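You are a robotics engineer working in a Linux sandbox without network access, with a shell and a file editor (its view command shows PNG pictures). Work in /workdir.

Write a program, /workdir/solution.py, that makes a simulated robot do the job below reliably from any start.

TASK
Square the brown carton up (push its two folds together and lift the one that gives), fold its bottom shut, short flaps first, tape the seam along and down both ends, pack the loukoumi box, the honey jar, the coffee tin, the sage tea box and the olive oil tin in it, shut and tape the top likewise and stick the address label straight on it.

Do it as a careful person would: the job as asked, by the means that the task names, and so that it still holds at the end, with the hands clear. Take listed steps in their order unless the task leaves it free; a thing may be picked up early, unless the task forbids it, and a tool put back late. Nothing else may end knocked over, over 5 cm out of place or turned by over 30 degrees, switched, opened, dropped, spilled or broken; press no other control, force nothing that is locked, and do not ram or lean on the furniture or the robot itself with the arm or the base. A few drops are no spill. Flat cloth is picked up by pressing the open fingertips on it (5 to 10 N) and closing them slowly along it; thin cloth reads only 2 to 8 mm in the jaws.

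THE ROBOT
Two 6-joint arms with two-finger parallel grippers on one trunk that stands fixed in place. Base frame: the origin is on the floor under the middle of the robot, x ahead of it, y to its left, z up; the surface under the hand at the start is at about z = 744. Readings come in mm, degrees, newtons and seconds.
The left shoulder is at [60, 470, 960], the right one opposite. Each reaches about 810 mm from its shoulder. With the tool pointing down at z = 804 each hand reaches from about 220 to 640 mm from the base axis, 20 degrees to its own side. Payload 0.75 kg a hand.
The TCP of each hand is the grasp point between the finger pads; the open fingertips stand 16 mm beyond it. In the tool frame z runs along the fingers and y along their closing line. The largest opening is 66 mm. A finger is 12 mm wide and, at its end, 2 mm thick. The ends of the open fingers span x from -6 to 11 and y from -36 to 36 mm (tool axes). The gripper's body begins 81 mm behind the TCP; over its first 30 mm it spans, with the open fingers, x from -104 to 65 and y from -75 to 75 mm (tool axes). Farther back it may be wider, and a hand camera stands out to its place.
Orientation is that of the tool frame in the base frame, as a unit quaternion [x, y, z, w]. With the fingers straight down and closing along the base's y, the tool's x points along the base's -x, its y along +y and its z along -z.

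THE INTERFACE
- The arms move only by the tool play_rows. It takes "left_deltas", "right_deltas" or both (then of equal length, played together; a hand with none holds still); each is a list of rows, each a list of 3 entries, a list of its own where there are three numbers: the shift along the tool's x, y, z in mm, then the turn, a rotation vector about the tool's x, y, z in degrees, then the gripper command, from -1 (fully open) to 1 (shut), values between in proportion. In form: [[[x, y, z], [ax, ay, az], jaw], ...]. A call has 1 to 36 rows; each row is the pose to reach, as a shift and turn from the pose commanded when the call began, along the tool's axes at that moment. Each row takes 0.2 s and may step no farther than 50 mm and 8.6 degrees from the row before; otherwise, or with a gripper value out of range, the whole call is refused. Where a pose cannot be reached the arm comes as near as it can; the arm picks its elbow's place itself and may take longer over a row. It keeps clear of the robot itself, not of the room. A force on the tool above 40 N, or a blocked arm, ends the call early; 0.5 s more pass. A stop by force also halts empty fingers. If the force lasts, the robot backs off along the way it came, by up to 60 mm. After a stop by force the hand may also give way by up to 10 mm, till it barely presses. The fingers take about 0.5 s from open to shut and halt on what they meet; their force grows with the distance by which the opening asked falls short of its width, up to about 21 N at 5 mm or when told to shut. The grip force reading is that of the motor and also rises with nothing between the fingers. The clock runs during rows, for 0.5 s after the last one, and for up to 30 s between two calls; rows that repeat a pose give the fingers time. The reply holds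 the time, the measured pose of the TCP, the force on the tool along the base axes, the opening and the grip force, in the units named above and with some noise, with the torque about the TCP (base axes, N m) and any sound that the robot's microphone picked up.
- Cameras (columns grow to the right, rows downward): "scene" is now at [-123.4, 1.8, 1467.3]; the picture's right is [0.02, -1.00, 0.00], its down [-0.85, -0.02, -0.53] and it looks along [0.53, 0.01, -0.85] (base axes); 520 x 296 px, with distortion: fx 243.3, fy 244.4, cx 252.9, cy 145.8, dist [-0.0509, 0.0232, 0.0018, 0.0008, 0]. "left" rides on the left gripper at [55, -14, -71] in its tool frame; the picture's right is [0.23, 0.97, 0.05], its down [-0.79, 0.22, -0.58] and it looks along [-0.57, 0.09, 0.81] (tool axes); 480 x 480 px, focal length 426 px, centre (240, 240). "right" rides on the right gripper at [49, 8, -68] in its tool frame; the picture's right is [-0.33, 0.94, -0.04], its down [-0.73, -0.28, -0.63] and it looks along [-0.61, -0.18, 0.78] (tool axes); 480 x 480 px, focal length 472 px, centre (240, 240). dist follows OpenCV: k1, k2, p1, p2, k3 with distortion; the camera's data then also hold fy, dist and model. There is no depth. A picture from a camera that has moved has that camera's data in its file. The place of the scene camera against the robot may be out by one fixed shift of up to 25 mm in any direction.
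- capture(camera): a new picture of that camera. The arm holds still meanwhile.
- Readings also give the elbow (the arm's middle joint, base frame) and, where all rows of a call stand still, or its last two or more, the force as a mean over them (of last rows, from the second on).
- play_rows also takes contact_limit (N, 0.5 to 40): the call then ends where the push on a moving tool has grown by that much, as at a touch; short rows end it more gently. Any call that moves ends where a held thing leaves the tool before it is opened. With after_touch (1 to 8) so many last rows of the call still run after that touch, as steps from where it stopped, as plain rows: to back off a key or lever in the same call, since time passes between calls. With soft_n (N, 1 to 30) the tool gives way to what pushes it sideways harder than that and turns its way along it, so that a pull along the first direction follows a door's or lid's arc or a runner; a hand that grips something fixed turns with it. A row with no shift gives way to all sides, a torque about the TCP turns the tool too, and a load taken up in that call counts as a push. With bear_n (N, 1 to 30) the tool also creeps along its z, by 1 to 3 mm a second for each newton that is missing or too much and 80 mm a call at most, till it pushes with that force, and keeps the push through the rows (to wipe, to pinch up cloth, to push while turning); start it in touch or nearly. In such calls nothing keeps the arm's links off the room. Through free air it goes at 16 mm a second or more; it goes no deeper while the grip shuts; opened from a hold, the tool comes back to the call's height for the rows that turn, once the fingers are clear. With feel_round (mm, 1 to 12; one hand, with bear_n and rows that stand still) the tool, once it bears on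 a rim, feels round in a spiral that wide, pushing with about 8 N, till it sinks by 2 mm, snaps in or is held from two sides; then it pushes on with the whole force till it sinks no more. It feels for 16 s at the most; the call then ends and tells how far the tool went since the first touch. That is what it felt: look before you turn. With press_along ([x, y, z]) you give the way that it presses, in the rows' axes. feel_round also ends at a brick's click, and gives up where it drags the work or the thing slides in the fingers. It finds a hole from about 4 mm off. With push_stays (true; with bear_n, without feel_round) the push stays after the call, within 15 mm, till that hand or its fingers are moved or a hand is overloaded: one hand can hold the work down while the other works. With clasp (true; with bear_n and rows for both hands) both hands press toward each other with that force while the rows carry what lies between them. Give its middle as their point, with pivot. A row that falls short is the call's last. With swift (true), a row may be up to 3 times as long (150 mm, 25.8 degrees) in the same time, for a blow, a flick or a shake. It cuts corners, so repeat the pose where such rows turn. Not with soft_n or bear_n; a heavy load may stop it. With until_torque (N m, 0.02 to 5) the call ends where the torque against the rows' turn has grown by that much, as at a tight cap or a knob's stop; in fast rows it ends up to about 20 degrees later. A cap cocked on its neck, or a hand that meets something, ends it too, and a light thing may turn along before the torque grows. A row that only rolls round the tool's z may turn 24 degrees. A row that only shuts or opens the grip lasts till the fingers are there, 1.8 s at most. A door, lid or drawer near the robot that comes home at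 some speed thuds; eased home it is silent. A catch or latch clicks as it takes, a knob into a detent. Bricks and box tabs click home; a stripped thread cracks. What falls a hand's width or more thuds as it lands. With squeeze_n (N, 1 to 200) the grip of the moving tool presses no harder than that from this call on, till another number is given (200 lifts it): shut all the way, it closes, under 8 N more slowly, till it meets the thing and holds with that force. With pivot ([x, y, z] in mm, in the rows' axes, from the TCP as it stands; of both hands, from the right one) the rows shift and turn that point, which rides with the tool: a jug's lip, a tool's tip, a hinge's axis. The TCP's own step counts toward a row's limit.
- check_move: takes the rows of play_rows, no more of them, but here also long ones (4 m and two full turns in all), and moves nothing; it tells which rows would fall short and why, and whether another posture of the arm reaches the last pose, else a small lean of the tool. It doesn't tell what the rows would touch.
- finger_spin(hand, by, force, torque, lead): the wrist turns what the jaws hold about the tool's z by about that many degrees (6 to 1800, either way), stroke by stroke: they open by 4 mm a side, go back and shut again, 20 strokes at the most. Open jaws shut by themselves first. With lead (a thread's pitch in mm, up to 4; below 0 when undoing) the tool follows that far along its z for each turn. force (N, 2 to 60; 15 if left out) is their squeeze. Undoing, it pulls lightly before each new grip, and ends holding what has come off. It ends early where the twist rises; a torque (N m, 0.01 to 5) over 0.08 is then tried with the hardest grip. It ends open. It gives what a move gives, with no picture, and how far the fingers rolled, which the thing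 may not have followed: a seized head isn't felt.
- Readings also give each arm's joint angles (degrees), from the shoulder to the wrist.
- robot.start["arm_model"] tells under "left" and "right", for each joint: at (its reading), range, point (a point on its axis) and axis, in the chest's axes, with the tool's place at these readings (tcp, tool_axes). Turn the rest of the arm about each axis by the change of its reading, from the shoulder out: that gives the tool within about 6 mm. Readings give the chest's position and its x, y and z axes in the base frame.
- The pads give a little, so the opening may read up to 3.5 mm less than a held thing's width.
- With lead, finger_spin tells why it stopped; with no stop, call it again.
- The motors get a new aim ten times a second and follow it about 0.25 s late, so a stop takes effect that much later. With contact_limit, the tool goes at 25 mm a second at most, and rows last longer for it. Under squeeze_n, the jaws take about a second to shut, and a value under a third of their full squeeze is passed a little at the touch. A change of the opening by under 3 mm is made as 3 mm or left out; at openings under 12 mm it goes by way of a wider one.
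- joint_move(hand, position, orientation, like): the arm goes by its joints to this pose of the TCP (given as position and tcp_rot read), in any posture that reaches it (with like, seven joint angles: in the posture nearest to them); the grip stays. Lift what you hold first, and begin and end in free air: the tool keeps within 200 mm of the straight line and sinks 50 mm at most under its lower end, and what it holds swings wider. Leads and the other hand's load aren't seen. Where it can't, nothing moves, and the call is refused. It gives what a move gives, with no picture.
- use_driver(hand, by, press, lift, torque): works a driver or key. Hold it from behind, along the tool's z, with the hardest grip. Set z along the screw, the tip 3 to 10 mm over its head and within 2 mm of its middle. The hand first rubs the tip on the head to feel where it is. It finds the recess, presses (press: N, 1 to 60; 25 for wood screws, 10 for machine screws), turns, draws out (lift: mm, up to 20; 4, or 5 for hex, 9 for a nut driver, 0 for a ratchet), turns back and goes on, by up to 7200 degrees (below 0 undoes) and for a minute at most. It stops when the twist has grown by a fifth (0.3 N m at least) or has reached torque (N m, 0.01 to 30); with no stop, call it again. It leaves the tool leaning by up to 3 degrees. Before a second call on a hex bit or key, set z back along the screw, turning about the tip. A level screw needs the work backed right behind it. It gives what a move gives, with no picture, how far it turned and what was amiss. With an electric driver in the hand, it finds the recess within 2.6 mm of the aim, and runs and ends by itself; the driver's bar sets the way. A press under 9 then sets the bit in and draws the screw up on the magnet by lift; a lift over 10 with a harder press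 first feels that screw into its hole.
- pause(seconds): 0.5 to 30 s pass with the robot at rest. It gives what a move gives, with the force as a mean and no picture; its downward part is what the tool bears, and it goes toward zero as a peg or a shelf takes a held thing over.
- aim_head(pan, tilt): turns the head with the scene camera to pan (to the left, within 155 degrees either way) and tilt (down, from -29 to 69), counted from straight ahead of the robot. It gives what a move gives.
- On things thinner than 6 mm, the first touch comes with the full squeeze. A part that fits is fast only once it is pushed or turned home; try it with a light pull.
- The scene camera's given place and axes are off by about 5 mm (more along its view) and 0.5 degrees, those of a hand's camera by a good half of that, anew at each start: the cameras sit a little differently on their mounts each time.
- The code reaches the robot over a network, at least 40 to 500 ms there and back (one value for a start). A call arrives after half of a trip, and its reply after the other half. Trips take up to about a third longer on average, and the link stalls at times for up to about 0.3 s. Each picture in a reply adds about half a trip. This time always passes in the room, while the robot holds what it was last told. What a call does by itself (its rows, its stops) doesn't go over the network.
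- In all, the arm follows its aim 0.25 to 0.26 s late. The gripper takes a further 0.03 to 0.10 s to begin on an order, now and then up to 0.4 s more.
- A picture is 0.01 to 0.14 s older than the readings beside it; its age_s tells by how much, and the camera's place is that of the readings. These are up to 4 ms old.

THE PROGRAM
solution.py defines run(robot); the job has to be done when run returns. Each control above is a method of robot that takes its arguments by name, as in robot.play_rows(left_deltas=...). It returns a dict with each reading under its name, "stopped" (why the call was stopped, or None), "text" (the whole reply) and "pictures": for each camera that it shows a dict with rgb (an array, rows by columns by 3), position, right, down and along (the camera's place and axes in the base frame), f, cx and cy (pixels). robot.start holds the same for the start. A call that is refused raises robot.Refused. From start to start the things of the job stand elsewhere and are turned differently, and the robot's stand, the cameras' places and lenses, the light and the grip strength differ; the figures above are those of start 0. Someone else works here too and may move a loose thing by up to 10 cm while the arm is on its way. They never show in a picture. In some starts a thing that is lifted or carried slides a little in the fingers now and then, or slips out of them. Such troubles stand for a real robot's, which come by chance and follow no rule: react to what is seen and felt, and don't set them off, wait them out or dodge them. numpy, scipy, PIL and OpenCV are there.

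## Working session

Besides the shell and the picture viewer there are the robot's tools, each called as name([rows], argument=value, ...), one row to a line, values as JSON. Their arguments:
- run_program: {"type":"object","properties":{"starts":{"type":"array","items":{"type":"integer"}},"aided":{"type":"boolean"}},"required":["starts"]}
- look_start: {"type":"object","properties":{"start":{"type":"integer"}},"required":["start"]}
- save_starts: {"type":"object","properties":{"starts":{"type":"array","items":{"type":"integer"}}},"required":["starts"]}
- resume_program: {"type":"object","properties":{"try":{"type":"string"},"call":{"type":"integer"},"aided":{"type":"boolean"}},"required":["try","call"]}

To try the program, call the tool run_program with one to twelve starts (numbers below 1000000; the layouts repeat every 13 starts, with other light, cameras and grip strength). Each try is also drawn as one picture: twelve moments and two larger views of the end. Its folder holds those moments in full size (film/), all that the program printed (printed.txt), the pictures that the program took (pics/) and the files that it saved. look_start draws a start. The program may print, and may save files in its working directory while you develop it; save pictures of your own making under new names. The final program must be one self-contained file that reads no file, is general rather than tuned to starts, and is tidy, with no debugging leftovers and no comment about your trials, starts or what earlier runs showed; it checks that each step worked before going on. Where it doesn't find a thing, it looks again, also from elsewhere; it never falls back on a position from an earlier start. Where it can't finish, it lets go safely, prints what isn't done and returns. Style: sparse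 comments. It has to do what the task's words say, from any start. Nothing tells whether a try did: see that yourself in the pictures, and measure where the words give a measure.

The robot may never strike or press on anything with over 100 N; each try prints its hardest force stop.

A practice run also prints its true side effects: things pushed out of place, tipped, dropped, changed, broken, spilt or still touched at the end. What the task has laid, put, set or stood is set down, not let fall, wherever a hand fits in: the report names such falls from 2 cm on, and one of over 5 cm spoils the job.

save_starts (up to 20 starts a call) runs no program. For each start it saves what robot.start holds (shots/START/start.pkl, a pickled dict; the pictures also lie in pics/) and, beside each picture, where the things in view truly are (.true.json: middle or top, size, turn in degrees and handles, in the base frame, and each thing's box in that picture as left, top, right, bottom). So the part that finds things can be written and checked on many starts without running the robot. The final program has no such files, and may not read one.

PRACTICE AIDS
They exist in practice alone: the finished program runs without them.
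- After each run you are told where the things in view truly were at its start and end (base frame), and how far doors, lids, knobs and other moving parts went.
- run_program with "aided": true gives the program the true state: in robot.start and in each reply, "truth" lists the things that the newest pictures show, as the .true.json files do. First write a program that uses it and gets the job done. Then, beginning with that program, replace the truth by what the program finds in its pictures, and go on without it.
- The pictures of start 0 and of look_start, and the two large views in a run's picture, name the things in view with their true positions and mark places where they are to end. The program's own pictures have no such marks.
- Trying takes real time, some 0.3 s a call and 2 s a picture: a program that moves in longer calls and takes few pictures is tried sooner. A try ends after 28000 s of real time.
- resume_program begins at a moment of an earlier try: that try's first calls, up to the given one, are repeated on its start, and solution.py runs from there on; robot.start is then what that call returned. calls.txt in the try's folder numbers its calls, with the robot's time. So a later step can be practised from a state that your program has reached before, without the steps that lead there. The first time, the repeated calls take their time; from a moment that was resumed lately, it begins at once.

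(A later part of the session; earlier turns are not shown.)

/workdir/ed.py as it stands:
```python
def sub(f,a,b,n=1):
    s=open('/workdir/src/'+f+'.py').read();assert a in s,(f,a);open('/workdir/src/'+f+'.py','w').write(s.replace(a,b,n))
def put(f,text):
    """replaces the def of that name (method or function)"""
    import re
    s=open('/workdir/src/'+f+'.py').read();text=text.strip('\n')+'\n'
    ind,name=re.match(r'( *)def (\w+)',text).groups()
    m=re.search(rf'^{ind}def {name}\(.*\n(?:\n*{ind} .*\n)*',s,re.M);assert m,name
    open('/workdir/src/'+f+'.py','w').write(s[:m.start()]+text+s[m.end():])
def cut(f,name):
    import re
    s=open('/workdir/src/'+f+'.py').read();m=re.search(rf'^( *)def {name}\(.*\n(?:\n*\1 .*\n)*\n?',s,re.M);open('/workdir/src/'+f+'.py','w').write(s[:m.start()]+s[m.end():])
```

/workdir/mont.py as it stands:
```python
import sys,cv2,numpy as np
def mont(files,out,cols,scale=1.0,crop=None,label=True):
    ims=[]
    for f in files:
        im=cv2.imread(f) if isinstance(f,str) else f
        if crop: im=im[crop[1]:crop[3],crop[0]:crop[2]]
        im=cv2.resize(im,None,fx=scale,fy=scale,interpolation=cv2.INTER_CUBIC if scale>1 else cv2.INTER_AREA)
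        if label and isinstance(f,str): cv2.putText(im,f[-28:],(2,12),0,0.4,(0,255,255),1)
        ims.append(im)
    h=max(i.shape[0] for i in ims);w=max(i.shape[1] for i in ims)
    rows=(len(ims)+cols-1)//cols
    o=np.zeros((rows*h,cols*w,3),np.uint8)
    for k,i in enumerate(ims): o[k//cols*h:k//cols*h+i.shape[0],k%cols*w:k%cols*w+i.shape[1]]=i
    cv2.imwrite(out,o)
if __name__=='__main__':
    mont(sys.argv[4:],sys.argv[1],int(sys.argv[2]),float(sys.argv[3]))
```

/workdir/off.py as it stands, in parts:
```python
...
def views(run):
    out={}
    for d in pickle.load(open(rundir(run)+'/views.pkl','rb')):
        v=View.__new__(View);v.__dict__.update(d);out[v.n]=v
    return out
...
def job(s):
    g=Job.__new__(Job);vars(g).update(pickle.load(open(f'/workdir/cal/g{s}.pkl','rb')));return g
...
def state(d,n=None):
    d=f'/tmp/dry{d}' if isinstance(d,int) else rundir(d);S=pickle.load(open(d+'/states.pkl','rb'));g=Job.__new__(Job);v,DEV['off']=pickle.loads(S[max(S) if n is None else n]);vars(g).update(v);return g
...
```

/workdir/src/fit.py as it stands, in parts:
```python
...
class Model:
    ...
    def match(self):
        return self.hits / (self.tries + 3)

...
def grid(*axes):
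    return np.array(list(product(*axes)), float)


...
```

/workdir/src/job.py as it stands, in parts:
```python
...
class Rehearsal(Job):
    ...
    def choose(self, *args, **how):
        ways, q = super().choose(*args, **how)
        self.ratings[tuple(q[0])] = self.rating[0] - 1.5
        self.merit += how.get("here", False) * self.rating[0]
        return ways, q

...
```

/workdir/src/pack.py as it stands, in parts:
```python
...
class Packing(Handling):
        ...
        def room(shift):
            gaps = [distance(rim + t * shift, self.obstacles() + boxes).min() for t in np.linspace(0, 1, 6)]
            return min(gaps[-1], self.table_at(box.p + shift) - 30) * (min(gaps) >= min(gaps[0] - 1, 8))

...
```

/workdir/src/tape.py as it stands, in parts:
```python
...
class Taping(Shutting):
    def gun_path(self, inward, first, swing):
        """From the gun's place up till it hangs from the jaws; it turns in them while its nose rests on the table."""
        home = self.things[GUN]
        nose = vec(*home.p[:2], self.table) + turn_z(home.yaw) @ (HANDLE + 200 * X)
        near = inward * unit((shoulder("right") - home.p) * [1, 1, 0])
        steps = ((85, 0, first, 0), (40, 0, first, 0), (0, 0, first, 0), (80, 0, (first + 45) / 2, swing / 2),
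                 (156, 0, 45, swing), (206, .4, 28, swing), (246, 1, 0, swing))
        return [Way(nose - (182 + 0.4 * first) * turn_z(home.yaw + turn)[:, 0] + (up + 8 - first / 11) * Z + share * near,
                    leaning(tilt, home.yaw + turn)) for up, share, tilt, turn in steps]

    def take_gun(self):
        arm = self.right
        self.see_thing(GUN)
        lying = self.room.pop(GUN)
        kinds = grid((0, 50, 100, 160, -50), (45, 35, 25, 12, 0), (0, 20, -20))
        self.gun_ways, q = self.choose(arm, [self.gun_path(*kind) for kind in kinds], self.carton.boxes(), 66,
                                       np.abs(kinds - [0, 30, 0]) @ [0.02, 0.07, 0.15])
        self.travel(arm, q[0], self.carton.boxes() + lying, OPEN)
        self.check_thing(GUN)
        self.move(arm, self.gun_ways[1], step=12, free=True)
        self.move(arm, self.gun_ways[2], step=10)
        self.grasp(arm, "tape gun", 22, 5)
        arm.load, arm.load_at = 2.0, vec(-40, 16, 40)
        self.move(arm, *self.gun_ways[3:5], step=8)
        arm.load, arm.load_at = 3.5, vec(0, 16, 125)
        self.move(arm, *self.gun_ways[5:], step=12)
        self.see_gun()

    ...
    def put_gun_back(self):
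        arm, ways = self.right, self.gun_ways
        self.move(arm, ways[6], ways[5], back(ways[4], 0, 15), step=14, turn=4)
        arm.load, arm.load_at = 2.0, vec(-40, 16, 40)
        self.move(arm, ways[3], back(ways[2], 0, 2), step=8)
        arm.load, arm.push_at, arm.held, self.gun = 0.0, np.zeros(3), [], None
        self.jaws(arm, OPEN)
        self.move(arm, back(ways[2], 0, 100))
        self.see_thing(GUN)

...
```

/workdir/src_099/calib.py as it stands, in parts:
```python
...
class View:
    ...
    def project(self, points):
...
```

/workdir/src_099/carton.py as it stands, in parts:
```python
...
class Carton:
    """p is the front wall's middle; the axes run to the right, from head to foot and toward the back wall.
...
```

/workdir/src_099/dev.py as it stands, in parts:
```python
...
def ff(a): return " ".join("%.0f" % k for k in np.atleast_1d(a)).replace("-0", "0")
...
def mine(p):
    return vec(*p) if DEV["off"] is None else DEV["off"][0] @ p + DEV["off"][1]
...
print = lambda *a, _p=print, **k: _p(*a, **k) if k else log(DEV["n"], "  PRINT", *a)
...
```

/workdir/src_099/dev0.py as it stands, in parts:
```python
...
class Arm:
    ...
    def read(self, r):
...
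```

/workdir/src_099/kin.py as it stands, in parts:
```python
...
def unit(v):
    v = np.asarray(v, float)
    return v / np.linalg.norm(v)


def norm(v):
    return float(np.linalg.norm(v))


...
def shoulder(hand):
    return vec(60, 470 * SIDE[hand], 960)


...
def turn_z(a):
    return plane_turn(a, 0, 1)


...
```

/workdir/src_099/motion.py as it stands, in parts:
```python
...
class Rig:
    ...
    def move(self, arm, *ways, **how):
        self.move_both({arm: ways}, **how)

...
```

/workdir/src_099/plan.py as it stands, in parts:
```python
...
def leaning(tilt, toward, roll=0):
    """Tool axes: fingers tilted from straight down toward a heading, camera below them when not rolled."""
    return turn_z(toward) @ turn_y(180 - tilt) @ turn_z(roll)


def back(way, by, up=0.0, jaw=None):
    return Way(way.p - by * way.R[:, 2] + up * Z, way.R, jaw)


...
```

```bash
cd /workdir && python3 - <<'E'
from ed import *
put('tape','''    def gun_path(self, inward, first, swing):
        """From the gun's place up till it hangs from the jaws, and down; it turns in them while its nose rests on the table."""
        home = self.things[GUN]
        nose = vec(*home.p[:2], self.table) + turn_z(home.yaw) @ (HANDLE + 200 * X)
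        near = inward * unit((shoulder("right") - home.p) * [1, 1, 0])
        steps = ((85, 0, 0, first, 0), (40, 0, 0, first, 0), (0, 0, 0, first, 0), (80, 0, 0, (first + 45) / 2, swing / 2),
                 (156, 0, 0, 45, swing), (206, 0, .4, 28, swing), (246, 0, 1, 0, swing),
                 (246, 0, .3, 50, swing), (160, -5, 0, 50, swing), (95, 22, 0, (first + 50) / 2, swing / 2))
        return [Way(nose - (182 + 0.4 * first + draw) * turn_z(home.yaw + turn)[:, 0] + (up + 8 - first / 11) * Z + share * near,
                    leaning(tilt, home.yaw + turn)) for up, draw, share, tilt, turn in steps]
''')
sub('tape','self.move(arm, *self.gun_ways[5:], step=12)','self.move(arm, *self.gun_ways[5:7], step=12)')
sub('tape','self.move(arm, ways[6], ways[5], back(ways[4], 0, 15), step=14, turn=4)','self.move(arm, *ways[6:9], step=14, turn=4)')
sub('tape','self.move(arm, ways[3], back(ways[2], 0, 2), step=8)','self.move(arm, ways[9], back(ways[2], 0, 2), step=8)')
E
cat src/plan.py; cat off.py par; ls cal | head -50
```

```text
# ---------------------------------------------------------------- planning

class Box:
    def __init__(self, p, R, size, touch=0.0):
        """touch: how far up from their tips the fingers may meet it."""
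        self.p, self.R, self.half, self.touch = np.asarray(p, float), R, np.asarray(size, float) / 2, touch


def touched(boxes, depth=15.0):
    return [Box(b.p, b.R, 2 * b.half, depth) for b in boxes]


def distance(p, boxes):
    return np.min([np.linalg.norm(np.maximum(np.abs((p - b.p) @ b.R) - b.half, 0), axis=-1) for b in boxes], 0)


PLATFORM = Box((-150, 0, 730), np.eye(3), (670, 1470, 266))    # with the margin that the robot keeps from it
STRIDE = vec(.6, .6, .5, .2, .25, .15)                          # checks for each degree that a joint turns
FINGER_LEVELS = vec(1, 8, 16, 25, 36, 48, 61, 78)
PALM = [(x, y, -86, 14) for x in (-10, 10) for y in (-62, -38, -13, 13, 38, 62)] + \
       [(x, y, z, 17) for x, z in ((-91, -112), (-72, -120)) for y in (-9, 9)] + \
       [(-48, 0, -125, 14), (-10, 0, -116, 32), (0, 0, -155, 36), (0, 0, -200, 30)]


def hand_balls(arm, width):
    """Balls that fill the hand and its load: tool-frame centre, radius and distance from the fingertips."""
    balls = []
    for h in FINGER_LEVELS:
        r, wide = min(1 + 0.15 * h, 10), 22 if h > 70 else 6 + 0.35 * h
        balls += [(2 + x * (wide - r), y * (width / 2 + 0.1 * min(h, 61) + r), TIP - h, r, h)
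                  for x in (-1, 1) for y in (-1, 1)]
    lens = arm.mount[0] - 11 * arm.mount[1][:, 2]
    rest = PALM + [(*lens, 15), (lens[0] - 20, lens[1], -86, 8)] + list(arm.held)
    return np.array(balls + [(*b, 999) for b in rest])


def arm_balls(arm, q, width):
    balls = hand_balls(arm, width)
    elbow, wrist, p, R = chain(arm.name, q)
    t = np.linspace(0.12, 1, 8)[:, None]
    elbow, wrist = elbow[..., None, :], wrist[..., None, :]
    centres = np.concatenate([p[..., None, :] + balls[:, :3] @ np.swapaxes(R, -1, -2), wrist + t * (elbow - wrist),
                              elbow + t[:6:2] * (shoulder(arm.name) - elbow)], -2)
    return centres + arm.trim[6:9], np.r_[balls[:, 3], [30] * 7, [45] * 4], np.r_[balls[:, 4], [999] * 11]


def leaning(tilt, toward, roll=0):
    """Tool axes: fingers tilted from straight down toward a heading, camera below them when not rolled."""
    return turn_z(toward) @ turn_y(180 - tilt) @ turn_z(roll)


def back(way, by, up=0.0, jaw=None):
    return Way(way.p - by * way.R[:, 2] + up * Z, way.R, jaw)


class Planner(Rig):
    leeway = 6.0

    def __init__(self, robot):
        super().__init__(robot)
        self.table, self.room = None, {}
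        self.random = np.random.default_rng(0)

    def other(self, arm):
        return self.left if arm is self.right else self.right

    def obstacles(self):
        return sum(self.room.values(), [PLATFORM])

    def clearance(self, arm, q, boxes=(), width=None, mate=None):
        """The least gap between the arm at the postures q and the room, these boxes and the other arm."""
        c, r, level = arm_balls(arm, q, arm.width if width is None else width)
        c = c.astype(np.float32)
        gap = (c[..., 2] - r - self.table)[..., level > 30].min(-1)
        for b in [*self.obstacles(), *boxes]:
            d = np.abs((c - b.p.astype(np.float32)) @ b.R.astype(np.float32)) - b.half.astype(np.float32)
            out = np.maximum(d, 0)
            d = np.sqrt(np.einsum("...i,...i", out, out)) - r
            gap = np.minimum(gap, d[..., level > b.touch].min(-1))
        if mate is not False:
            other = self.other(arm)
            mate_q, mate_width = mate or (other.aim_q, other.width)
            k, s, _ = arm_balls(other, mate_q, mate_width)
            c, r, k, s = c[..., 8:, :], r[8:], k[..., 8:, :].astype(np.float32), s[8:]
            d = (c * c).sum(-1)[..., None] + (k * k).sum(-1)[..., None, :] - 2 * c @ np.swapaxes(k, -1, -2)
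            gap = np.minimum(gap, ((np.sqrt(np.abs(d)) - s).min(-1) - r).min(-1) - 12)
        return gap

    def choose(self, arm, options, boxes=(), width=None, costs=0.0, room=15.0, least=2.0, mate=None, here=False):
        """The best of several paths of equal length, and its postures.

        boxes may hold one list for each waypoint; with here, the path goes on from the arm's present posture."""
        expect(options, f"no place for the {arm.name} hand")
        p, R = np.array([[w.p for w in o] for o in options]), np.array([[w.R for w in o] for o in options])
        q = postures(arm.name, p - arm.trim[6:9], R)
        run = np.concatenate([np.broadcast_to(arm.aim_q, q[:, :, :1].shape), q], 2)
        steps = np.abs(np.diff(run, axis=2)).max(-1)
        slack, bent, elbow = margin(q - arm.trim[:6]).min(-1), np.abs(q[..., 4]).min(-1), q[..., 2].min(-1)
        score = 0.5 * np.minimum(slack - 10, 0) + 0.3 * np.minimum(bent - 25, 0) + 0.3 * np.minimum(elbow - 50, 0)
        score -= costs + 0.01 * steps.sum(-1) + 0.01 * np.abs(q[..., 3]).max(-1)
        score[(slack < 2.5) | (bent < 8) | (steps[..., 0 if here else 1:].max(-1, initial=0) > 75)] = -np.inf
        order = np.argsort(-score, axis=None)
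        score, q = score.ravel(), q.reshape(-1, *q.shape[2:])
        order, best, nearest = order[np.isfinite(score[order])], (-np.inf, None), -np.inf
        for first in range(0, len(order), 40):
            batch = order[first:first + 40]
            if score[batch[0]] <= best[0]:
                break
            if len(boxes) and isinstance(boxes[0], list):
                mates = [mate and (np.atleast_2d(mate[0])[min(k, len(np.atleast_2d(mate[0])) - 1)], mate[1])
                         for k in range(len(boxes))]
                gap = np.min([self.clearance(arm, q[batch, k], b, width, mates[k]) for k, b in enumerate(boxes)], 0)
            else:
                gap = self.clearance(arm, q[batch], boxes, width, mate).min(-1)
            total = np.where(gap >= least, score[batch] + np.minimum(gap - room, 0), -np.inf)
            nearest = max(nearest, gap.max())
            if total.max() > best[0]:
                best = total.max(), batch[total.argmax()], gap[total.argmax()]
        if best[1] is None:
            raise Trouble(f"no room for the {arm.name} hand ({nearest:.0f} mm)")
        self.rating = best[0], best[2]
        return options[best[1] % len(options)], q[best[1]]

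    def route(self, arm, goal, boxes, width):
        """Postures that lead to the goal without a collision."""
        ends = np.array([arm.aim_q, goal])
        gaps = self.clearance(arm, ends, boxes, width)

        def advance(a, b, room):
            """The last free posture on the straight way from a to b."""
            path = np.linspace(a, b, int(np.abs(b - a) @ STRIDE) + 2)
            need = np.minimum(room, (gaps - 2 + room / 20 * np.abs(path[:, None] - ends) @ STRIDE).min(1))
            twist = np.cumsum(np.abs(path[:, 4]) < 10) * abs(path[1, 3] - path[0, 3])
            for k in range(0, len(path), 40):
                bad = (self.clearance(arm, path[k:k + 40], boxes, width) < need[k:k + 40]) | (twist[k:k + 40] > 18)
                if bad.any():
                    return path[max(k + bad.argmax() - 4, 0)]
            return b

        def shortened(path, room):
            path = [path[0], *[q for a, b in zip(path, path[1:]) for q in np.linspace(a, b, 4)[1:]]]
            kept = [0]
            while kept[-1] < len(path) - 1:
                kept.append(next((k for k in range(len(path) - 1, kept[-1] + 1, -1)
                                  if advance(path[kept[-1]], path[k], room) is path[k]), kept[-1] + 1))
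            return [path[k] for k in kept]

        for room, patience in ((25.0, 60), (14.0, 100), (6.0, 2000)):
            if advance(arm.aim_q, goal, room) is goal:
                return list(ends)
            trees = [[ends[0]]], [[ends[1]]]
            for n in range(patience):
                aim = ends[0] + (goal - ends[0]) * np.clip(self.random.random() + 0.25 * self.random.normal(size=6), 0, 1)
                aim += min(0.4 + n / 30, 1.6) * (self.random.normal(size=6) * vec(15, 15, 18, 25, 30, 25) + vec(-6, -18, 0, 0, 0, 0))
                aim = np.clip(aim, LIMITS[:, 0] + 8, LIMITS[:, 1] - 8)
                for tree in trees[::1 if n % 2 else -1]:
                    branch = min(tree, key=lambda b: norm((b[-1] - aim) * STRIDE))
                    aim = advance(branch[-1], aim, room)
                    tree.append(branch + [aim])
                if trees[0][-1][-1] is trees[1][-1][-1]:
                    return shortened(shortened(trees[1][-1] + trees[0][-1][-2::-1], room)[::-1], room)
        raise Trouble(f"no free way for the {arm.name} arm")

    def travel(self, arm, goal, boxes=(), jaw=None, pace=1.0):
        """Goes to a posture by the joints, around what is in the way."""
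        self.resume(arm)
        jaw = arm.aim.jaw if jaw is None else jaw
        corners = self.route(arm, goal, boxes, max(arm.width, 33 * (1 - jaw)))
        rows = [(arm.aim, arm.aim_q, arm.trail, arm.sent)]
        for a, b in zip(corners, corners[1:]):
            _, _, p, R = chain(arm.name, np.linspace(a, b, 21))
            turn = max(norm(logm(u.T @ v)) for u, v in zip(R, R[1:]))
            n = max(20 * np.linalg.norm(np.diff(p, axis=0), axis=1).max() / 35, 20 * turn / 5.8, np.abs(b - a).max() / 9)
            for q in np.linspace(a, b, int(n / pace) + 2)[1:]:
                _, _, p, R = chain(arm.name, q)
                way = Way(p + arm.trim[6:9], R, jaw)
                trail = np.clip(rows[-1][2] + (q - rows[-1][1]) / 0.15, -1, 1)
                rows.append((way, q, trail, arm.command(q, way, trail)))
        self.play({arm: rows}, {})
        if np.abs(arm.true_q - goal).max() > 30 or norm(arm.p - arm.aim.p) > 8 or norm(logm(arm.R.T @ arm.aim.R)) > 2.5:
            self.jump(arm, arm.aim.p, arm.aim.R, goal)
        arm.learn(0.5)

    def approach(self, arm, options, boxes=(), jaw=None, least=2.0, **how):
        """Chooses a path, if need be one that grazes something, and goes to its beginning; gives the rest of it."""
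        width = None if jaw is None else 33 * (1 - jaw)
        try:
            ways, q = self.choose(arm, options, boxes, width, least=least, **how)
        except Trouble:
            ways, q = self.choose(arm, options, boxes, width, least=least - self.leeway, **how)
        self.travel(arm, q[0], boxes[0] if len(boxes) and isinstance(boxes[0], list) else boxes, jaw)
        return ways[1:]

    def withdraw(self, arm, boxes):
        """Backs the hand straight out of whatever it is in."""
        paths = []
        for by, up in ((0, 1), (0.4, 0.9), (0.7, 0.7), (0.9, 0.3), (1, 0), (1, -0.15)):
            ways, gaps = [], [self.clearance(arm, arm.aim_q, boxes)]
            while gaps[-1] < 25 and len(ways) < 16:
                way = back(ways[-1] if ways else arm.aim, 14 * by, 14 * up)
                q = arm.solve(way.p, way.R, arm.aim_q, 2)
                if q is None:
                    break
                ways.append(way)
                gaps.append(self.clearance(arm, q, boxes))
            paths.append((sum(np.minimum(gaps, 3) - 3) + min(gaps[-1], 25), ways))
        self.move(arm, *max(paths, key=lambda path: path[0])[1], step=10)

    def start_both(self, plans, boxes, jaw):
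        """Brings both hands to the beginnings of their paths; gives the rest of these."""
        for arm, (_, q) in plans.items():
            if self.clearance(arm, q[0]) < min(15, self.clearance(arm, q[0], mate=False)) and arm is self.left:
                self.park(self.right, boxes)
            self.travel(arm, q[0], boxes, jaw)
        return {arm: ways[1:] for arm, (ways, _) in plans.items()}

    def park(self, arm, boxes=(), jaw=None):
        home = Way(vec(330, 480 * arm.side, 1040), DOWN)
        if norm(arm.aim.p - home.p) > 1:
            self.approach(arm, [[home]], boxes, jaw)

    def face(self, arm, eye, target, boxes=()):
        """Points the hand's camera at the target from about this place."""
        options, costs = [], []
        inward = unit((shoulder(arm.name) - eye) * [1, 1, 0])
        for shift in (0, 40, 80, 130, 200):
            for rise in (0, 50, -50):
                at = eye + shift * inward + rise * Z
                for roll in range(0, 360, 20):
                    R = frame(target - at, x=vec(.3, .9, .1)) @ turn_z(roll) @ arm.mount[1].T
                    options.append([Way(at - R @ arm.mount[0], R)])
                    costs.append(0.15 * (shift + abs(rise)))
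        self.approach(arm, options, boxes, None if arm.held else OPEN, costs=np.array(costs), room=35, least=15)
        return arm
import pickle,sys,os,glob
from sheet import rundir
from mont import mont
for f in ('kin','calib','motion','plan','carton','fit','sight','square','turn','pack','shut','tape','label','job'): exec(open(f'/workdir/src/{f}.py').read())
np.set_printoptions(precision=1,suppress=True,linewidth=190)
def views(run):
    out={}
    for d in pickle.load(open(rundir(run)+'/views.pkl','rb')):
        v=View.__new__(View);v.__dict__.update(d);out[v.n]=v
    return out
def ortho(v,o,e1,e2,r1,r2,s=3,grid=20):
    A,B=np.meshgrid(np.arange(r1[0],r1[1],1/s),np.arange(r2[1],r2[0],-1/s))
    u=v.project(o+A.reshape(-1,1)*e1+B.reshape(-1,1)*e2).astype(np.float32).reshape(*A.shape,2)
    im=cv2.remap(v.rgb[:,:,::-1],u,None,cv2.INTER_CUBIC);im=(255*(im/255.)**.7).astype(np.uint8);g=im.copy()
    for k in range(-1000,1000,grid):
        x=int((k-r1[0])*s);y=int((r2[1]-k)*s)
        cv2.line(g,(x,0),(x,9999),(0,255,0),1);cv2.line(g,(0,y),(9999,y),(0,255,0),1)
    im=cv2.addWeighted(im,.75,g,.25,0)
    for k in range(-1000,1000,grid):
        cv2.putText(im,str(k),(int((k-r1[0])*s),10),0,.35,(0,255,255));cv2.putText(im,str(k),(0,int((r2[1]-k)*s)),0,.35,(0,255,255))
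    return im
import json
def shot(st):
    S=pickle.load(open(f'/workdir/shots/{st}/start.pkl','rb'));TR={}
    for f in glob.glob(f'/workdir/shots/{st}/pics/*.true.json'):
        d=json.load(open(f))
        for t in (d if isinstance(d,list) else d['things']): TR[t['name']]=t
    return S,TR
def cal(s):
    d=pickle.load(open(f'/workdir/cal/{s}.pkl','rb'));V=[]
    for k in d['V']:
        v=View.__new__(View);v.__dict__.update(k);v.told=(v.p,v.R);v.maps={};V.append(v)
    d['V']=V;return d
def crop(v,m,size=240,reach=4,paint=False,pad=1.25):
    P=m.points(m.x);W,n=outline(v,m.shape(m.x),m.covered)
    if len(n)<8: return None
    u=W@v.project(P);c=(u.min(0)+u.max(0))/2;w=np.ptp(u,axis=0).max()*pad+10;k=size/w
    A=np.array([[k,0,size/2-k*c[0]],[0,k,size/2-k*c[1]]])
    src=(255*(v.rgb[:,:,::-1]/255.)**.75).astype(np.uint8) if not paint else np.dstack([(painted(v,m.paints)*255).astype(np.uint8)]*3)
    src=src.copy();src[~v.free]=src[~v.free]//2+np.uint8([60,0,60])
    im=cv2.warpAffine(src,A,(size,size),flags=cv2.INTER_CUBIC)
    for p in u: cv2.circle(im,tuple((p*k+A[:,2]).round().astype(int)),1,(0,255,0),-1)
    for p in edges(v,m,reach)[2]: cv2.circle(im,tuple((p*k+A[:,2]).round().astype(int)),0,(0,0,255),-1)
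    cv2.putText(im,str(getattr(v,'n',''))+(v.hand or 's')[0],(2,12),0,.45,(0,255,255));return im
class NoRobot:
    class Refused(Exception): pass
    def __init__(s,st): s.start=shot(st)[0]
def stock(s,cls=None):
    d=cal(s);V=d['V'];g=(cls or Sight)(NoRobot(s));g.table=744.;g.cameras=Cameras(d['trims'],d['cov']);return (g,V,d['TR'],*g.take_stock(V))
def job(s):
    g=Job.__new__(Job);vars(g).update(pickle.load(open(f'/workdir/cal/g{s}.pkl','rb')));return g
WHY=[]
def why(g=None):
    """explain failures of choose"""
    old=Planner.choose
    def new(s,arm,options,boxes=(),width=None,*a,**k):
        try: return old(s,arm,options,boxes,width,*a,**k)
        except Trouble as e:
            if not options: raise
            p,R=np.array([[w.p for w in o] for o in options]),np.array([[w.R for w in o] for o in options]);q=postures(arm.name,p-arm.trim[6:9],R);q=q.reshape(-1,*q.shape[2:])
            m=margin(q-arm.trim[:6]).min(-1);ok=(m>2.5)&(np.abs(q[...,4]).min(-1)>8)&(np.abs(np.diff(q,axis=1)).max((1,2),initial=0)<75)
            if not ok.any(): qq=q[m.argmax()];mm=np.minimum(qq-LIMITS[:,0],LIMITS[:,1]-qq);WHY.append((arm.name[0],'lim',round(m.max()),*map(int,np.unravel_index(mm.argmin(),mm.shape))));raise
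            best=None
            for qq in q[ok][:60]:
                worst=[]
                for i,x in enumerate(qq):
                    c,r,l=arm_balls(arm,x,arm.width if width is None else width)
                    bs=boxes[i] if len(boxes) and isinstance(boxes[0],list) else boxes
                    for n,b in [('platform',PLATFORM)]+[(n,b) for n,v in s.room.items() for b in v]+list(enumerate(bs)):
                        d=np.where(l>b.touch,distance(c,[b])-r,999);worst.append((round(d.min()),i,str(n),int(d.argmin())))
                    d=np.where(l>30,c[:,2]-r-s.table,999);worst.append((round(d.min()),i,'table',int(d.argmin())))
                best=max(best or min(worst),min(worst))
            WHY.append((arm.name[0],best[2][:4],best[0],best[1],best[3]));raise
    Planner.choose=new
DEV={}
_d=open('/workdir/src/dev.py').read()
exec(_d[_d.index('def ff('):_d.index('_call, _look')]+_d[_d.index('NAMES ='):_d.index('_fit = fit')])

def tr(f):
    WHY.clear()
    try: f();return 'ok'
    except Trouble as e: return ' / '.join(ff2(max([w for w in WHY if w[0]==h],key=lambda w:w[2])) for h in 'lr' if any(w[0]==h for w in WHY)) or str(e)
def ff2(w): return ' '.join(map(str,w))
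def state(d,n=None):
    d=f'/tmp/dry{d}' if isinstance(d,int) else rundir(d);S=pickle.load(open(d+'/states.pkl','rb'));g=Job.__new__(Job);v,DEV['off']=pickle.loads(S[max(S) if n is None else n]);vars(g).update(v);return g
def seen(run,n=10**6):
    S=[s for s in pickle.load(open(rundir(run)+'/seen.pkl','rb')) if s[1]<n][-1]
    g=Job.__new__(Job);d,DEV['off']=pickle.loads(S[2]);vars(g).update(d);return g
#!/bin/bash
export OMP_NUM_THREADS=1 OPENBLAS_NUM_THREADS=1; python3 $1 0 1 2 3 4 5 6 > /tmp/a.txt 2>&1 & python3 $1 7 8 9 10 11 12 > /tmp/b.txt 2>&1; wait; cat /tmp/a.txt /tmp/b.txt
0.pkl
1.pkl
10.pkl
11.pkl
12.pkl
2.pkl
3.pkl
4.pkl
5.pkl
6.pkl
7.pkl
8.pkl
9.pkl
g0.pkl
g1.pkl
g10.pkl
g11.pkl
g12.pkl
g2.pkl
g3.pkl
g4.pkl
g5.pkl
g6.pkl
g7.pkl
g8.pkl
g9.pkl
guns.pkl
t097:22.pkl
t097:23.pkl
t098:31.pkl
t098:37.pkl
t099:27.pkl
t099:29.pkl
t099:32.pkl
t099:34.pkl
```

```bash
cd /workdir && cat > t1.py <<'E'
from off import *
for s in map(int,sys.argv[1:]):
    g=job(s);g.carton=Carton(vec(300,-160,g.table+130),turn_z(-92)@rot(X,-90),90) ;home=g.things[GUN];g.room.pop(GUN);out=[]
    for d in ((0,0),(100,0),(-100,0),(0,100),(0,-100)):
        g.things[GUN]=home.at(home.p+vec(*d,0),home.yaw)
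        kinds = grid((0, 50, 100, 160, -50), (45, 35, 25, 12, 0), (0, 20, -20));o=[g.gun_path(*k) for k in kinds]
        try:
            w,q=g.choose(g.right,o,[],66,np.abs(kinds - [0, 30, 0]) @ [0.02, 0.07, 0.15],mate=False);out.append(ff(kinds[o.index(w)])+' (%.0f)'%g.rating[0])
        except Trouble as e: out.append(str(e)[-9:])
    print(s,ff(home.p[:2]),ff(home.yaw),'|',' | '.join(out))
E
./par t1.py
```

```text
0 620 -588 40 | 50 25 0 (-5) | 160 45 0 (-10) | 0 25 0 (-4) | 0 35 0 (-5) | 100 35 0 (-6)
1 481 -536 -32 | 0 35 0 (-6) | 0 12 0 (-5) | 0 0 0 (-7) | 0 35 0 (-4) | 0 0 -20 (-10)
2 643 -547 17 | 50 25 0 (-5) | 160 35 0 (-6) | 0 25 0 (-5) | 0 25 0 (-5) | 50 25 0 (-5)
3 421 -564 40 | 0 25 0 (-4) | 0 25 0 (-4) | 0 0 0 (-6) | 0 25 0 (-4) | 0 25 0 (-4)
4 408 -598 11 | 0 35 0 (-5) | 0 35 0 (-5) |  (-15 mm) | 0 0 0 (-8) | 0 25 0 (-4)
5 531 -577 9 | 0 12 0 (-6) | 0 25 0 (-4) | 0 35 0 (-6) | 0 12 20 (-8) | 0 25 0 (-4)
6 416 -582 5 | 0 35 0 (-6) | 0 12 0 (-7) |  (-13 mm) | 0 0 0 (-9) | 0 25 0 (-5)
7 360 -615 29 | 0 25 0 (-5) | 0 25 0 (-4) |  (-15 mm) | 0 25 0 (-5) | 0 25 0 (-4)
8 355 -630 8 | 0 0 0 (-6) | 0 35 0 (-5) |  (-15 mm) | 0 0 0 (-7) | 0 12 0 (-6)
9 436 -572 54 | 0 25 0 (-4) | 0 25 0 (-4) | 0 35 0 (-4) | 0 25 0 (-4) | 0 35 0 (-4)
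10 577 -520 -10 | 0 12 -20 (-9) | 50 25 -20 (-9) | 0 0 -20 (-10) | 0 12 0 (-8) | 0 12 20 (-8)
11 615 -471 -10 | 0 12 -20 (-8) | 100 25 -20 (-9) | 0 12 -20 (-9) | 0 25 0 (-6) | 0 12 20 (-9)
12 583 -538 53 | 0 25 0 (-4) | 100 35 0 (-7) | 0 25 0 (-4) | 0 25 0 (-4) | 50 35 0 (-5)
```

```bash
cd /workdir && sed -n 1,226p src/fit.py; sed -n 250,268p src/fit.py
```

```text
# ---------------------------------------------------------------- fitting shapes to pictures

# Log red/green, log blue/green and log brightness, counted from the table's: means, then spreads.
PAINTS = {"table": (0, 0, -.1, .045, .05, .3), "brown": (.38, -.55, 0, .075, .14, .5),
          "orange": (.62, -.95, .1, .09, .26, .5), "red": (1.1, -.15, -.2, .24, .2, .6),
          "pink": (.5, -.05, .3, .12, .06, .5), "gold": (.23, -.55, .4, .06, .2, .3),
          "yellow": (.27, -1.3, .3, .08, .2, .5), "green": (-.3, -.5, -.6, .15, .2, .6),
          "white": (.11, -.1, .6, .04, .055, .17), "glare": (.03, -.1, .68, .05, .09, .1),
          "maroon": (.65, -.05, -.9, .16, .11, .3), "steel": (.13, -.11, .2, .035, .075, .22)}


def tones(rgb):
    r, g, b = np.moveaxis(np.log(cv2.GaussianBlur(rgb.astype(np.float32), (0, 0), 0.6) + 25), 2, 0)
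    return np.dstack([r - g, b - g, np.maximum(np.maximum(r, g), b)])


def painted(view, paints):
    """For each pixel, how likely it has one of these paints."""
    def unlike(paint):
        mean, spread = np.float32(PAINTS[paint]).reshape(2, 3)
        off = view.tones - mean
        lost = cut * np.maximum(np.minimum(-off[..., 0], 0.35 - off[..., 2]), 0)
        return (((off + lost[..., None] * np.float32([1, 0, 1])) / spread) ** 2).sum(2)

    if paints not in view.maps:
        cut = view.rgb[..., 0] > 249    # over-exposed red is truly brighter
        rival = 10 if "table" in paints else np.minimum(unlike("table"), 10)
        view.maps[paints] = 0.5 + 0.5 * np.tanh((rival - np.min([unlike(p) for p in paints], 0)) / 4)
        view.maps[paints][(view.rgb.min(2) > 249) & ("glare" in paints)] = 1
    return view.maps[paints]


def pick(image, pixels):
    """The image's values at an array of pixels; zero outside."""
    flat = np.clip(pixels, -9, 9999).reshape(-1, 1, 2).astype(np.float32)
    parts = [cv2.remap(image.astype(np.float32, copy=False), flat[k:k + 30000], None, cv2.INTER_LINEAR)
             for k in range(0, len(flat), 30000)]
    return np.concatenate(parts).reshape(*pixels.shape[:-1], *image.shape[2:])


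def corners(p, R, size, sides=4):
    """The corners of a box or, with more sides, of a cylinder."""
    a = (np.arange(2 * sides) + 0.5) * 360 / sides
    ring = np.column_stack([cosd(a), sind(a)]) * (2 ** 0.5 if sides == 4 else 1.01)
    return p + (np.column_stack([ring, np.repeat([-1, 1], sides)]) * np.asarray(size) / 2) @ R.T


class Model:
    """shape(x) gives the corners of convex parts; x is expected within spread of its first value."""

    covered = False    # whether the last part is unpainted and in front of the others

    def __init__(self, shape, x, spread, *paints):
        self.shape, self.paints, self.spread = shape, paints, vec(*spread)
        self.x, self.mean = vec(*x), vec(*x)
        self.hits = self.tries = 0

    @property
    def match(self):
        return self.hits / (self.tries + 3)

    def points(self, x):
        return np.vstack(self.shape(x))


def outline(view, parts, covered=False):
    """Places on the outline, as weights of the corners, and their outward normals."""
    mask, first, spans, pixels = np.zeros(view.free.shape, np.uint8), 0, [], view.project(np.vstack(parts))
    for part in parts:
        u = pixels[first:first + len(part)]
        if ((part - view.p) @ view.R[:, 2]).min() > 25:
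            cover = covered and part is parts[-1]
            hull = cv2.convexHull(u.astype(np.float32), clockwise=cover, returnPoints=False)[:, 0]
            cv2.fillConvexPoly(mask, u[hull].round().astype(np.int32), 1 - cover)
            ends = np.r_[0, np.cumsum(np.linalg.norm(u[np.roll(hull, -1)] - u[hull], axis=1))]
            at = np.interp(np.arange(1, ends[-1], 6 if view.hand else 1.5), ends, np.arange(len(ends)))
            k = at.astype(int)
            spans += zip(first + hull[k], first + np.roll(hull, -1)[k], at - k)
        first += len(part)
    if not spans:
        return np.zeros((0, first)), np.zeros((0, 2))
    i, j, t = map(np.array, zip(*spans))
    way = pixels[j] - pixels[i]
    at, normal = pixels[i] + t[:, None] * way, way[:, ::-1] * [1, -1] / np.linalg.norm(way, axis=1, keepdims=True)
    ok = (pick(mask, at + 2 * normal) < 0.2) & (pick(view.free, at) > 0.99) & (pick(mask, at - 2 * normal) >= 0.8 * covered)
    every = np.eye(first)
    return every[i[ok]] * (1 - t[ok, None]) + every[j[ok]] * t[ok, None], normal[ok]


def edges(view, model, reach):
    """Where the paint ends, within reach (mm) of the outline: corner weights, normals, pixels, places tried."""
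    parts = model.shape(model.x)
    weights, normal = outline(view, parts, model.covered)
    if not len(normal):
        return weights, normal, normal, 0
    points = np.vstack(parts)
    at = weights @ view.project(points)
    n = int(np.clip(reach * view.focal[0] / norm(points.mean(0) - view.p), 2, 60)) + 4
    steps, rows = np.arange(-n, n + 1.0), np.arange(len(at))
    line = at[:, None] + steps[:, None] * normal[:, None]
    paint, free = pick(painted(view, model.paints), line), pick(view.free, line)
    drop = cv2.filter2D(paint, -1, np.float32([[1, 1, 1, 0, -1, -1, -1]]) / 3) * cv2.erode(free, np.ones((1, 7)))
    run = np.cumsum((paint - 0.35) * free, 1)
    beyond = (np.maximum.accumulate(run[:, ::-1], 1)[:, ::-1] - run) / n
    best = 4 + (drop * (1 - 0.4 * (steps / n) ** 2) - 2 * beyond)[:, 4:-4].argmax(1)
    near = pick(view.rgb, line[rows[:, None], best[:, None] + np.arange(-4, 5)])
    slope = np.maximum(np.einsum("nkc,nc->nk", near[:, :-2] - near[:, 2:], near[:, 1] - near[:, -2]), 0)
    peak = 1 + slope[:, 1:-1].argmax(1)
    a, b, c = (slope[rows, peak + k] for k in (-1, 0, 1))
    offset = steps[best] + peak - 3 + np.clip((c - a) / np.maximum(4 * b - 2 * a - 2 * c, 1), -1, 1)
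    ok = (drop - beyond)[rows, best] > 0.42
    return weights[ok], normal[ok], (at + offset[:, None] * normal)[ok], len(at)


def fit(models, views, reaches=(14, 10, 7, 5, 3, 3), cameras=None):
    """Fits the models' outlines; cameras, if given, is refined along with them."""
    sizes = np.cumsum([0] + [len(m.x) for m in models])
    own = sizes[-1]
    for reach in reaches:
        H = np.diag(np.r_[np.concatenate([m.spread ** -2 for m in models]), np.zeros(len(cameras.x) if cameras else 0)])
        g = np.r_[np.concatenate([(m.x - m.mean) / m.spread ** 2 for m in models]), np.zeros(len(H) - own)]
        if cameras:
            H[own:, own:], g[own:] = cameras.sure, cameras.sure @ (cameras.x - cameras.mean)
        nudged = [cameras.nudged(v) if cameras else ([], []) for v in views]
        for m, first in zip(models, sizes):
            points = m.points(m.x)
            moved = np.array([m.points(m.x + 0.01 * e) for e in np.eye(len(m.x))])
            m.hits = m.tries = 0
            for v, (columns, others) in zip(views, nudged):
                weights, normal, seen, tries = edges(v, m, reach)
                u = v.project(points)
                r = ((weights @ u - seen) * normal).sum(1)
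                rates = np.array([*v.project(moved.reshape(-1, 3)).reshape(len(m.x), -1, 2),
                                  *[o.project(points) for o in others]]) - u
                J = 100 * ((weights @ rates) * normal).sum(2)
                zoom = v.focal[0] / np.linalg.norm(weights @ points - v.p, axis=1)
                w = (0.5 if v.hand else 2) / (1 + (r / (0.5 + 0.25 * reach * zoom)) ** 2) / (1 if cameras else 1 + zoom ** 3)
                k = np.r_[first:first + len(m.x), own + np.array(columns, int)]
                H[np.ix_(k, k)] += (J * w) @ J.T
                g[k] += (J * w) @ r
                m.hits, m.tries = m.hits + (np.abs(r) < 0.7 + 1.5 * zoom).sum(), m.tries + tries
        step = -np.linalg.solve(H, g)
        for m, first in zip(models, sizes):
            m.x = m.x + step[first:first + len(m.x)]
        if cameras:
            cameras.x = cameras.x + step[own:]
            cameras.place(views)


def likely_places(model, views, xs, ys, turns):
    """Values of x, which begins with place and yaw, at which the model has more of its paint than around."""
    shifts, shares = grid(xs, ys), []
    for turn in turns:
        parts = model.shape(model.x + turn * (np.arange(len(model.x)) == 2))
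        inner = np.vstack([p.mean(0) + k * (p[::1 + len(p) // 9] - p.mean(0))
                           for p in parts for k in ((0.7,) if np.ptp(p, axis=0).max() < 350 else (0.3, 0.6, 0.8, 0.93))])
        places = (np.column_stack([shifts, np.zeros(len(shifts))])[:, None] + inner).reshape(-1, 3)
        yes, count = 0, 0.5 * len(inner)
        for v in views:
            u = v.project(places).reshape(len(shifts), -1, 2)
            yes = yes + pick(v.free * painted(v, model.paints), u).sum(1) * (1 if v.hand else 2)
            count = count + pick(0.3 + 0.7 * v.free, u).sum(1) * (1 if v.hand else 2)
        shares.append(yes / count)
    share = np.max(shares, 0).reshape(len(xs), -1).astype(np.float32)
    span = int(1.5 * np.ptp(inner[:, :2], axis=0).max() / (xs[1] - xs[0])) | 1
    merit = (share - 0.7 * cv2.morphologyEx(share, cv2.MORPH_OPEN, np.ones((span, span)))).ravel()
    while merit.max() > 0.05:
        k = merit.argmax()
        merit[np.linalg.norm(shifts - shifts[k], axis=1) < 35] = 0
        yield model.x + np.r_[shifts[k], turns[np.argmax(shares, 0)[k]], np.zeros(len(model.x) - 3)]


def find(model, views, xs, ys, turns=(0,), spins=(0,), reaches=(26, 20, 14, 10, 7, 5, 3)):
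    """Fits the model at the likeliest places, in each of the spins, till its outline is there."""
    best = copy(model)
    for _, x in zip(range(8), likely_places(model, views, xs, ys, turns)):
        for spin in spins:
            m = copy(model)
            m.x = m.mean = x + spin * (np.arange(len(x)) == 2)
            fit([m], views, reaches)
            best = max(best, m, key=lambda k: k.match - 0.002 * norm((k.x - k.mean) / k.spread) ** 2)
        if best.match > 0.55:
            break
    return best


def without(views, parts):
    """The views with these convex parts blanked out."""
    views = [copy(v) for v in views]
    for v in views:
        mask = np.zeros(v.free.shape, np.uint8)
        for part in parts:
            if ((part - v.p) @ v.R[:, 2]).min() > 10:
                cv2.fillConvexPoly(mask, cv2.convexHull(v.project(part).round().astype(np.int32)), 1)
        v.free = v.free & (cv2.dilate(mask, np.ones((3, 3))) == 0)
    return views


def grid(*axes):
    return np.array(list(product(*axes)), float)


class Cameras:
    """Both arms' trims, then the scene camera's shift and turn."""

    def __init__(self, trims, covariance):
        self.x = self.mean = np.r_[trims.ravel(), np.zeros(6)]
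        self.sure = np.diag(np.r_[np.tile(SPREAD, 2), [15.0] * 3, [0.5] * 3] ** -2)
        self.sure[:-6, :-6] = 0.7 * self.sure[:-6, :-6] + 0.3 * np.linalg.inv(covariance)

    def columns(self, hand):
        n = len(SPREAD)
        return np.arange(*{"left": (0, n), "right": (n, 2 * n), None: (2 * n, 2 * n + 6)}[hand])

    def place(self, views):
        for v in views:
            v.place(self.x[self.columns(v.hand)])

    def nudged(self, view):
        k = self.columns(view.hand)
        return k, [copy(view).place(self.x[k] + 0.01 * e) for e in np.eye(len(k))]


# Usual size and paints.
def thing_model(thing, slack=0.001):
    """Also has thing(x); slack is the share by which the size may differ."""
    def moved(x):
        size = x[[3, 3 if thing.round else 4, 5]]
        if thing.name not in GOODS:
            return thing.at((*x[:2], thing.p[2] + x[5] - thing.size[2]), x[2])
        return Thing(thing.name, (*x[:2], thing.p[2] + (x[5] - thing.size[2]) / 2), 0 if thing.round else x[2], size)

    def shape(x):
        t = moved(x)
        if t.name == GUN:
            return gun_parts(t.p - 29 * Z, turn_z(t.yaw))
        return [corners(t.p, turn_z(t.yaw), t.size - FRINGE * (t.name in GOODS), 20 if t.round else 4)]

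    spread = slack * (thing.size if thing.name in GOODS else np.full(3, 60))
    paints = {GUN: ("orange", "red"), LABEL: ("white", "glare")}.get(thing.name) or GOODS[thing.name][1:]
    model = Model(shape, [*thing.p[:2], thing.yaw, *thing.size], [30, 30, 30, *spread], *paints)
    model.thing = moved
    return model
```

```bash
cd /workdir && cat > t1.py <<'E'
from off import *
V=views('101:50');g=state('101:50',61);ims=[]
for name in list(GOODS)[1:]:
    t=g.things[name];c=[]
    for v in V.values():
        if v.hand and name in v.truth and norm(mine(v.truth[name]['centre'])-t.p)<8:
            u=v.project([t.p])[0];d=t.p-v.p
            if (abs(u-240)<190).all(): c.append((norm(d)*(1+abs(unit(d)[2])),v.n,u,norm(d)))
    for _,n,u,d in sorted(c,key=lambda k:k[0])[:2]:
        w=int(430*130/d);ims.append(cv2.resize(cv2.getRectSubPix((255*(V[n].rgb[:,:,::-1]/255.)**.75).astype(np.uint8),(w,w),tuple(u)),(200,200),interpolation=cv2.INTER_CUBIC))
mont(ims,'v/a.png',4,1)
E
python3 t1.py
```

```text
(no output)
```

View /workdir/v/a.png

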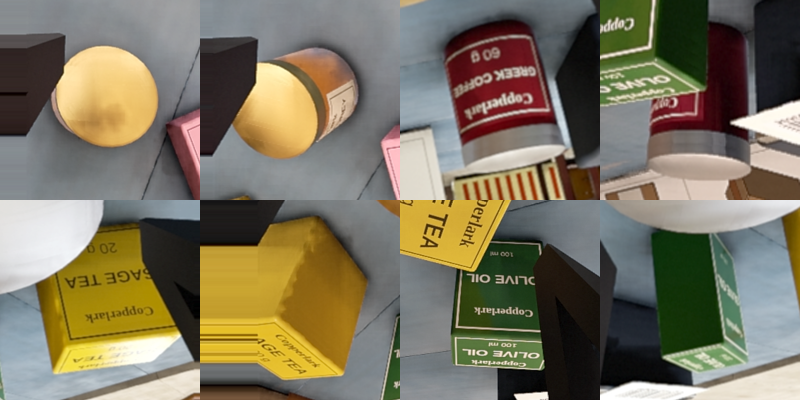

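```bash
cd /workdir && python3 - <<'E'
import glob,re
n=0
for f in sorted(glob.glob('runs/*/log.txt')):
    L=open(f).read().split('\n');cur=None
    packs=[l for l in L if re.match(r'== \d+ pack ',l)]
    n+=len(packs)>=4
    for i,l in enumerate(L):
        if re.match(r'== \d+ pack ',l): cur=l.split()[3]
        if 'TROUBLE' in l and ('held thing' in l or 'slipped' in l) and cur:
            t=next((k for k in L[i:] if k.startswith('   T ')),'')
            print(f[5:-8],cur,l.split()[2],re.findall(r'row \d+',l),t[8:80])
print(n)
E
sed -n '/^class Thing/,$p' src/carton.py
```

```text
098_start37 coffee bring_near ['row 6']  coffee tin 684 24 775 0.05/39 0.51/38 None
099_start32 olive let_go ['row 36'] 
101_start39 loukoumi pack ['row 5']  loukoumi box 359 97 764 0.94/68 0.93/68 None
101_start48 olive bring_near ['row 7']  olive oil tin None 0.06/45 0.66/47 None
101_start51 loukoumi bring_near ['row 5']  loukoumi box 328 170 756 0.86/60 err 2 -1 0 tilt 0
20
class Thing:
    """p is its middle; its length lies along yaw."""

    def __init__(self, name, p, yaw, size):
        self.name, self.p, self.yaw, self.size = name, np.asarray(p, float), yaw, np.asarray(size, float)
        self.round = name in ("honey jar", "coffee tin")

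    def at(self, p, yaw):
        return Thing(self.name, p, yaw, self.size)

    def box(self):
        return Box(self.p, turn_z(self.yaw), self.size * (vec(.9, .9, 1) if self.round else 1))
```

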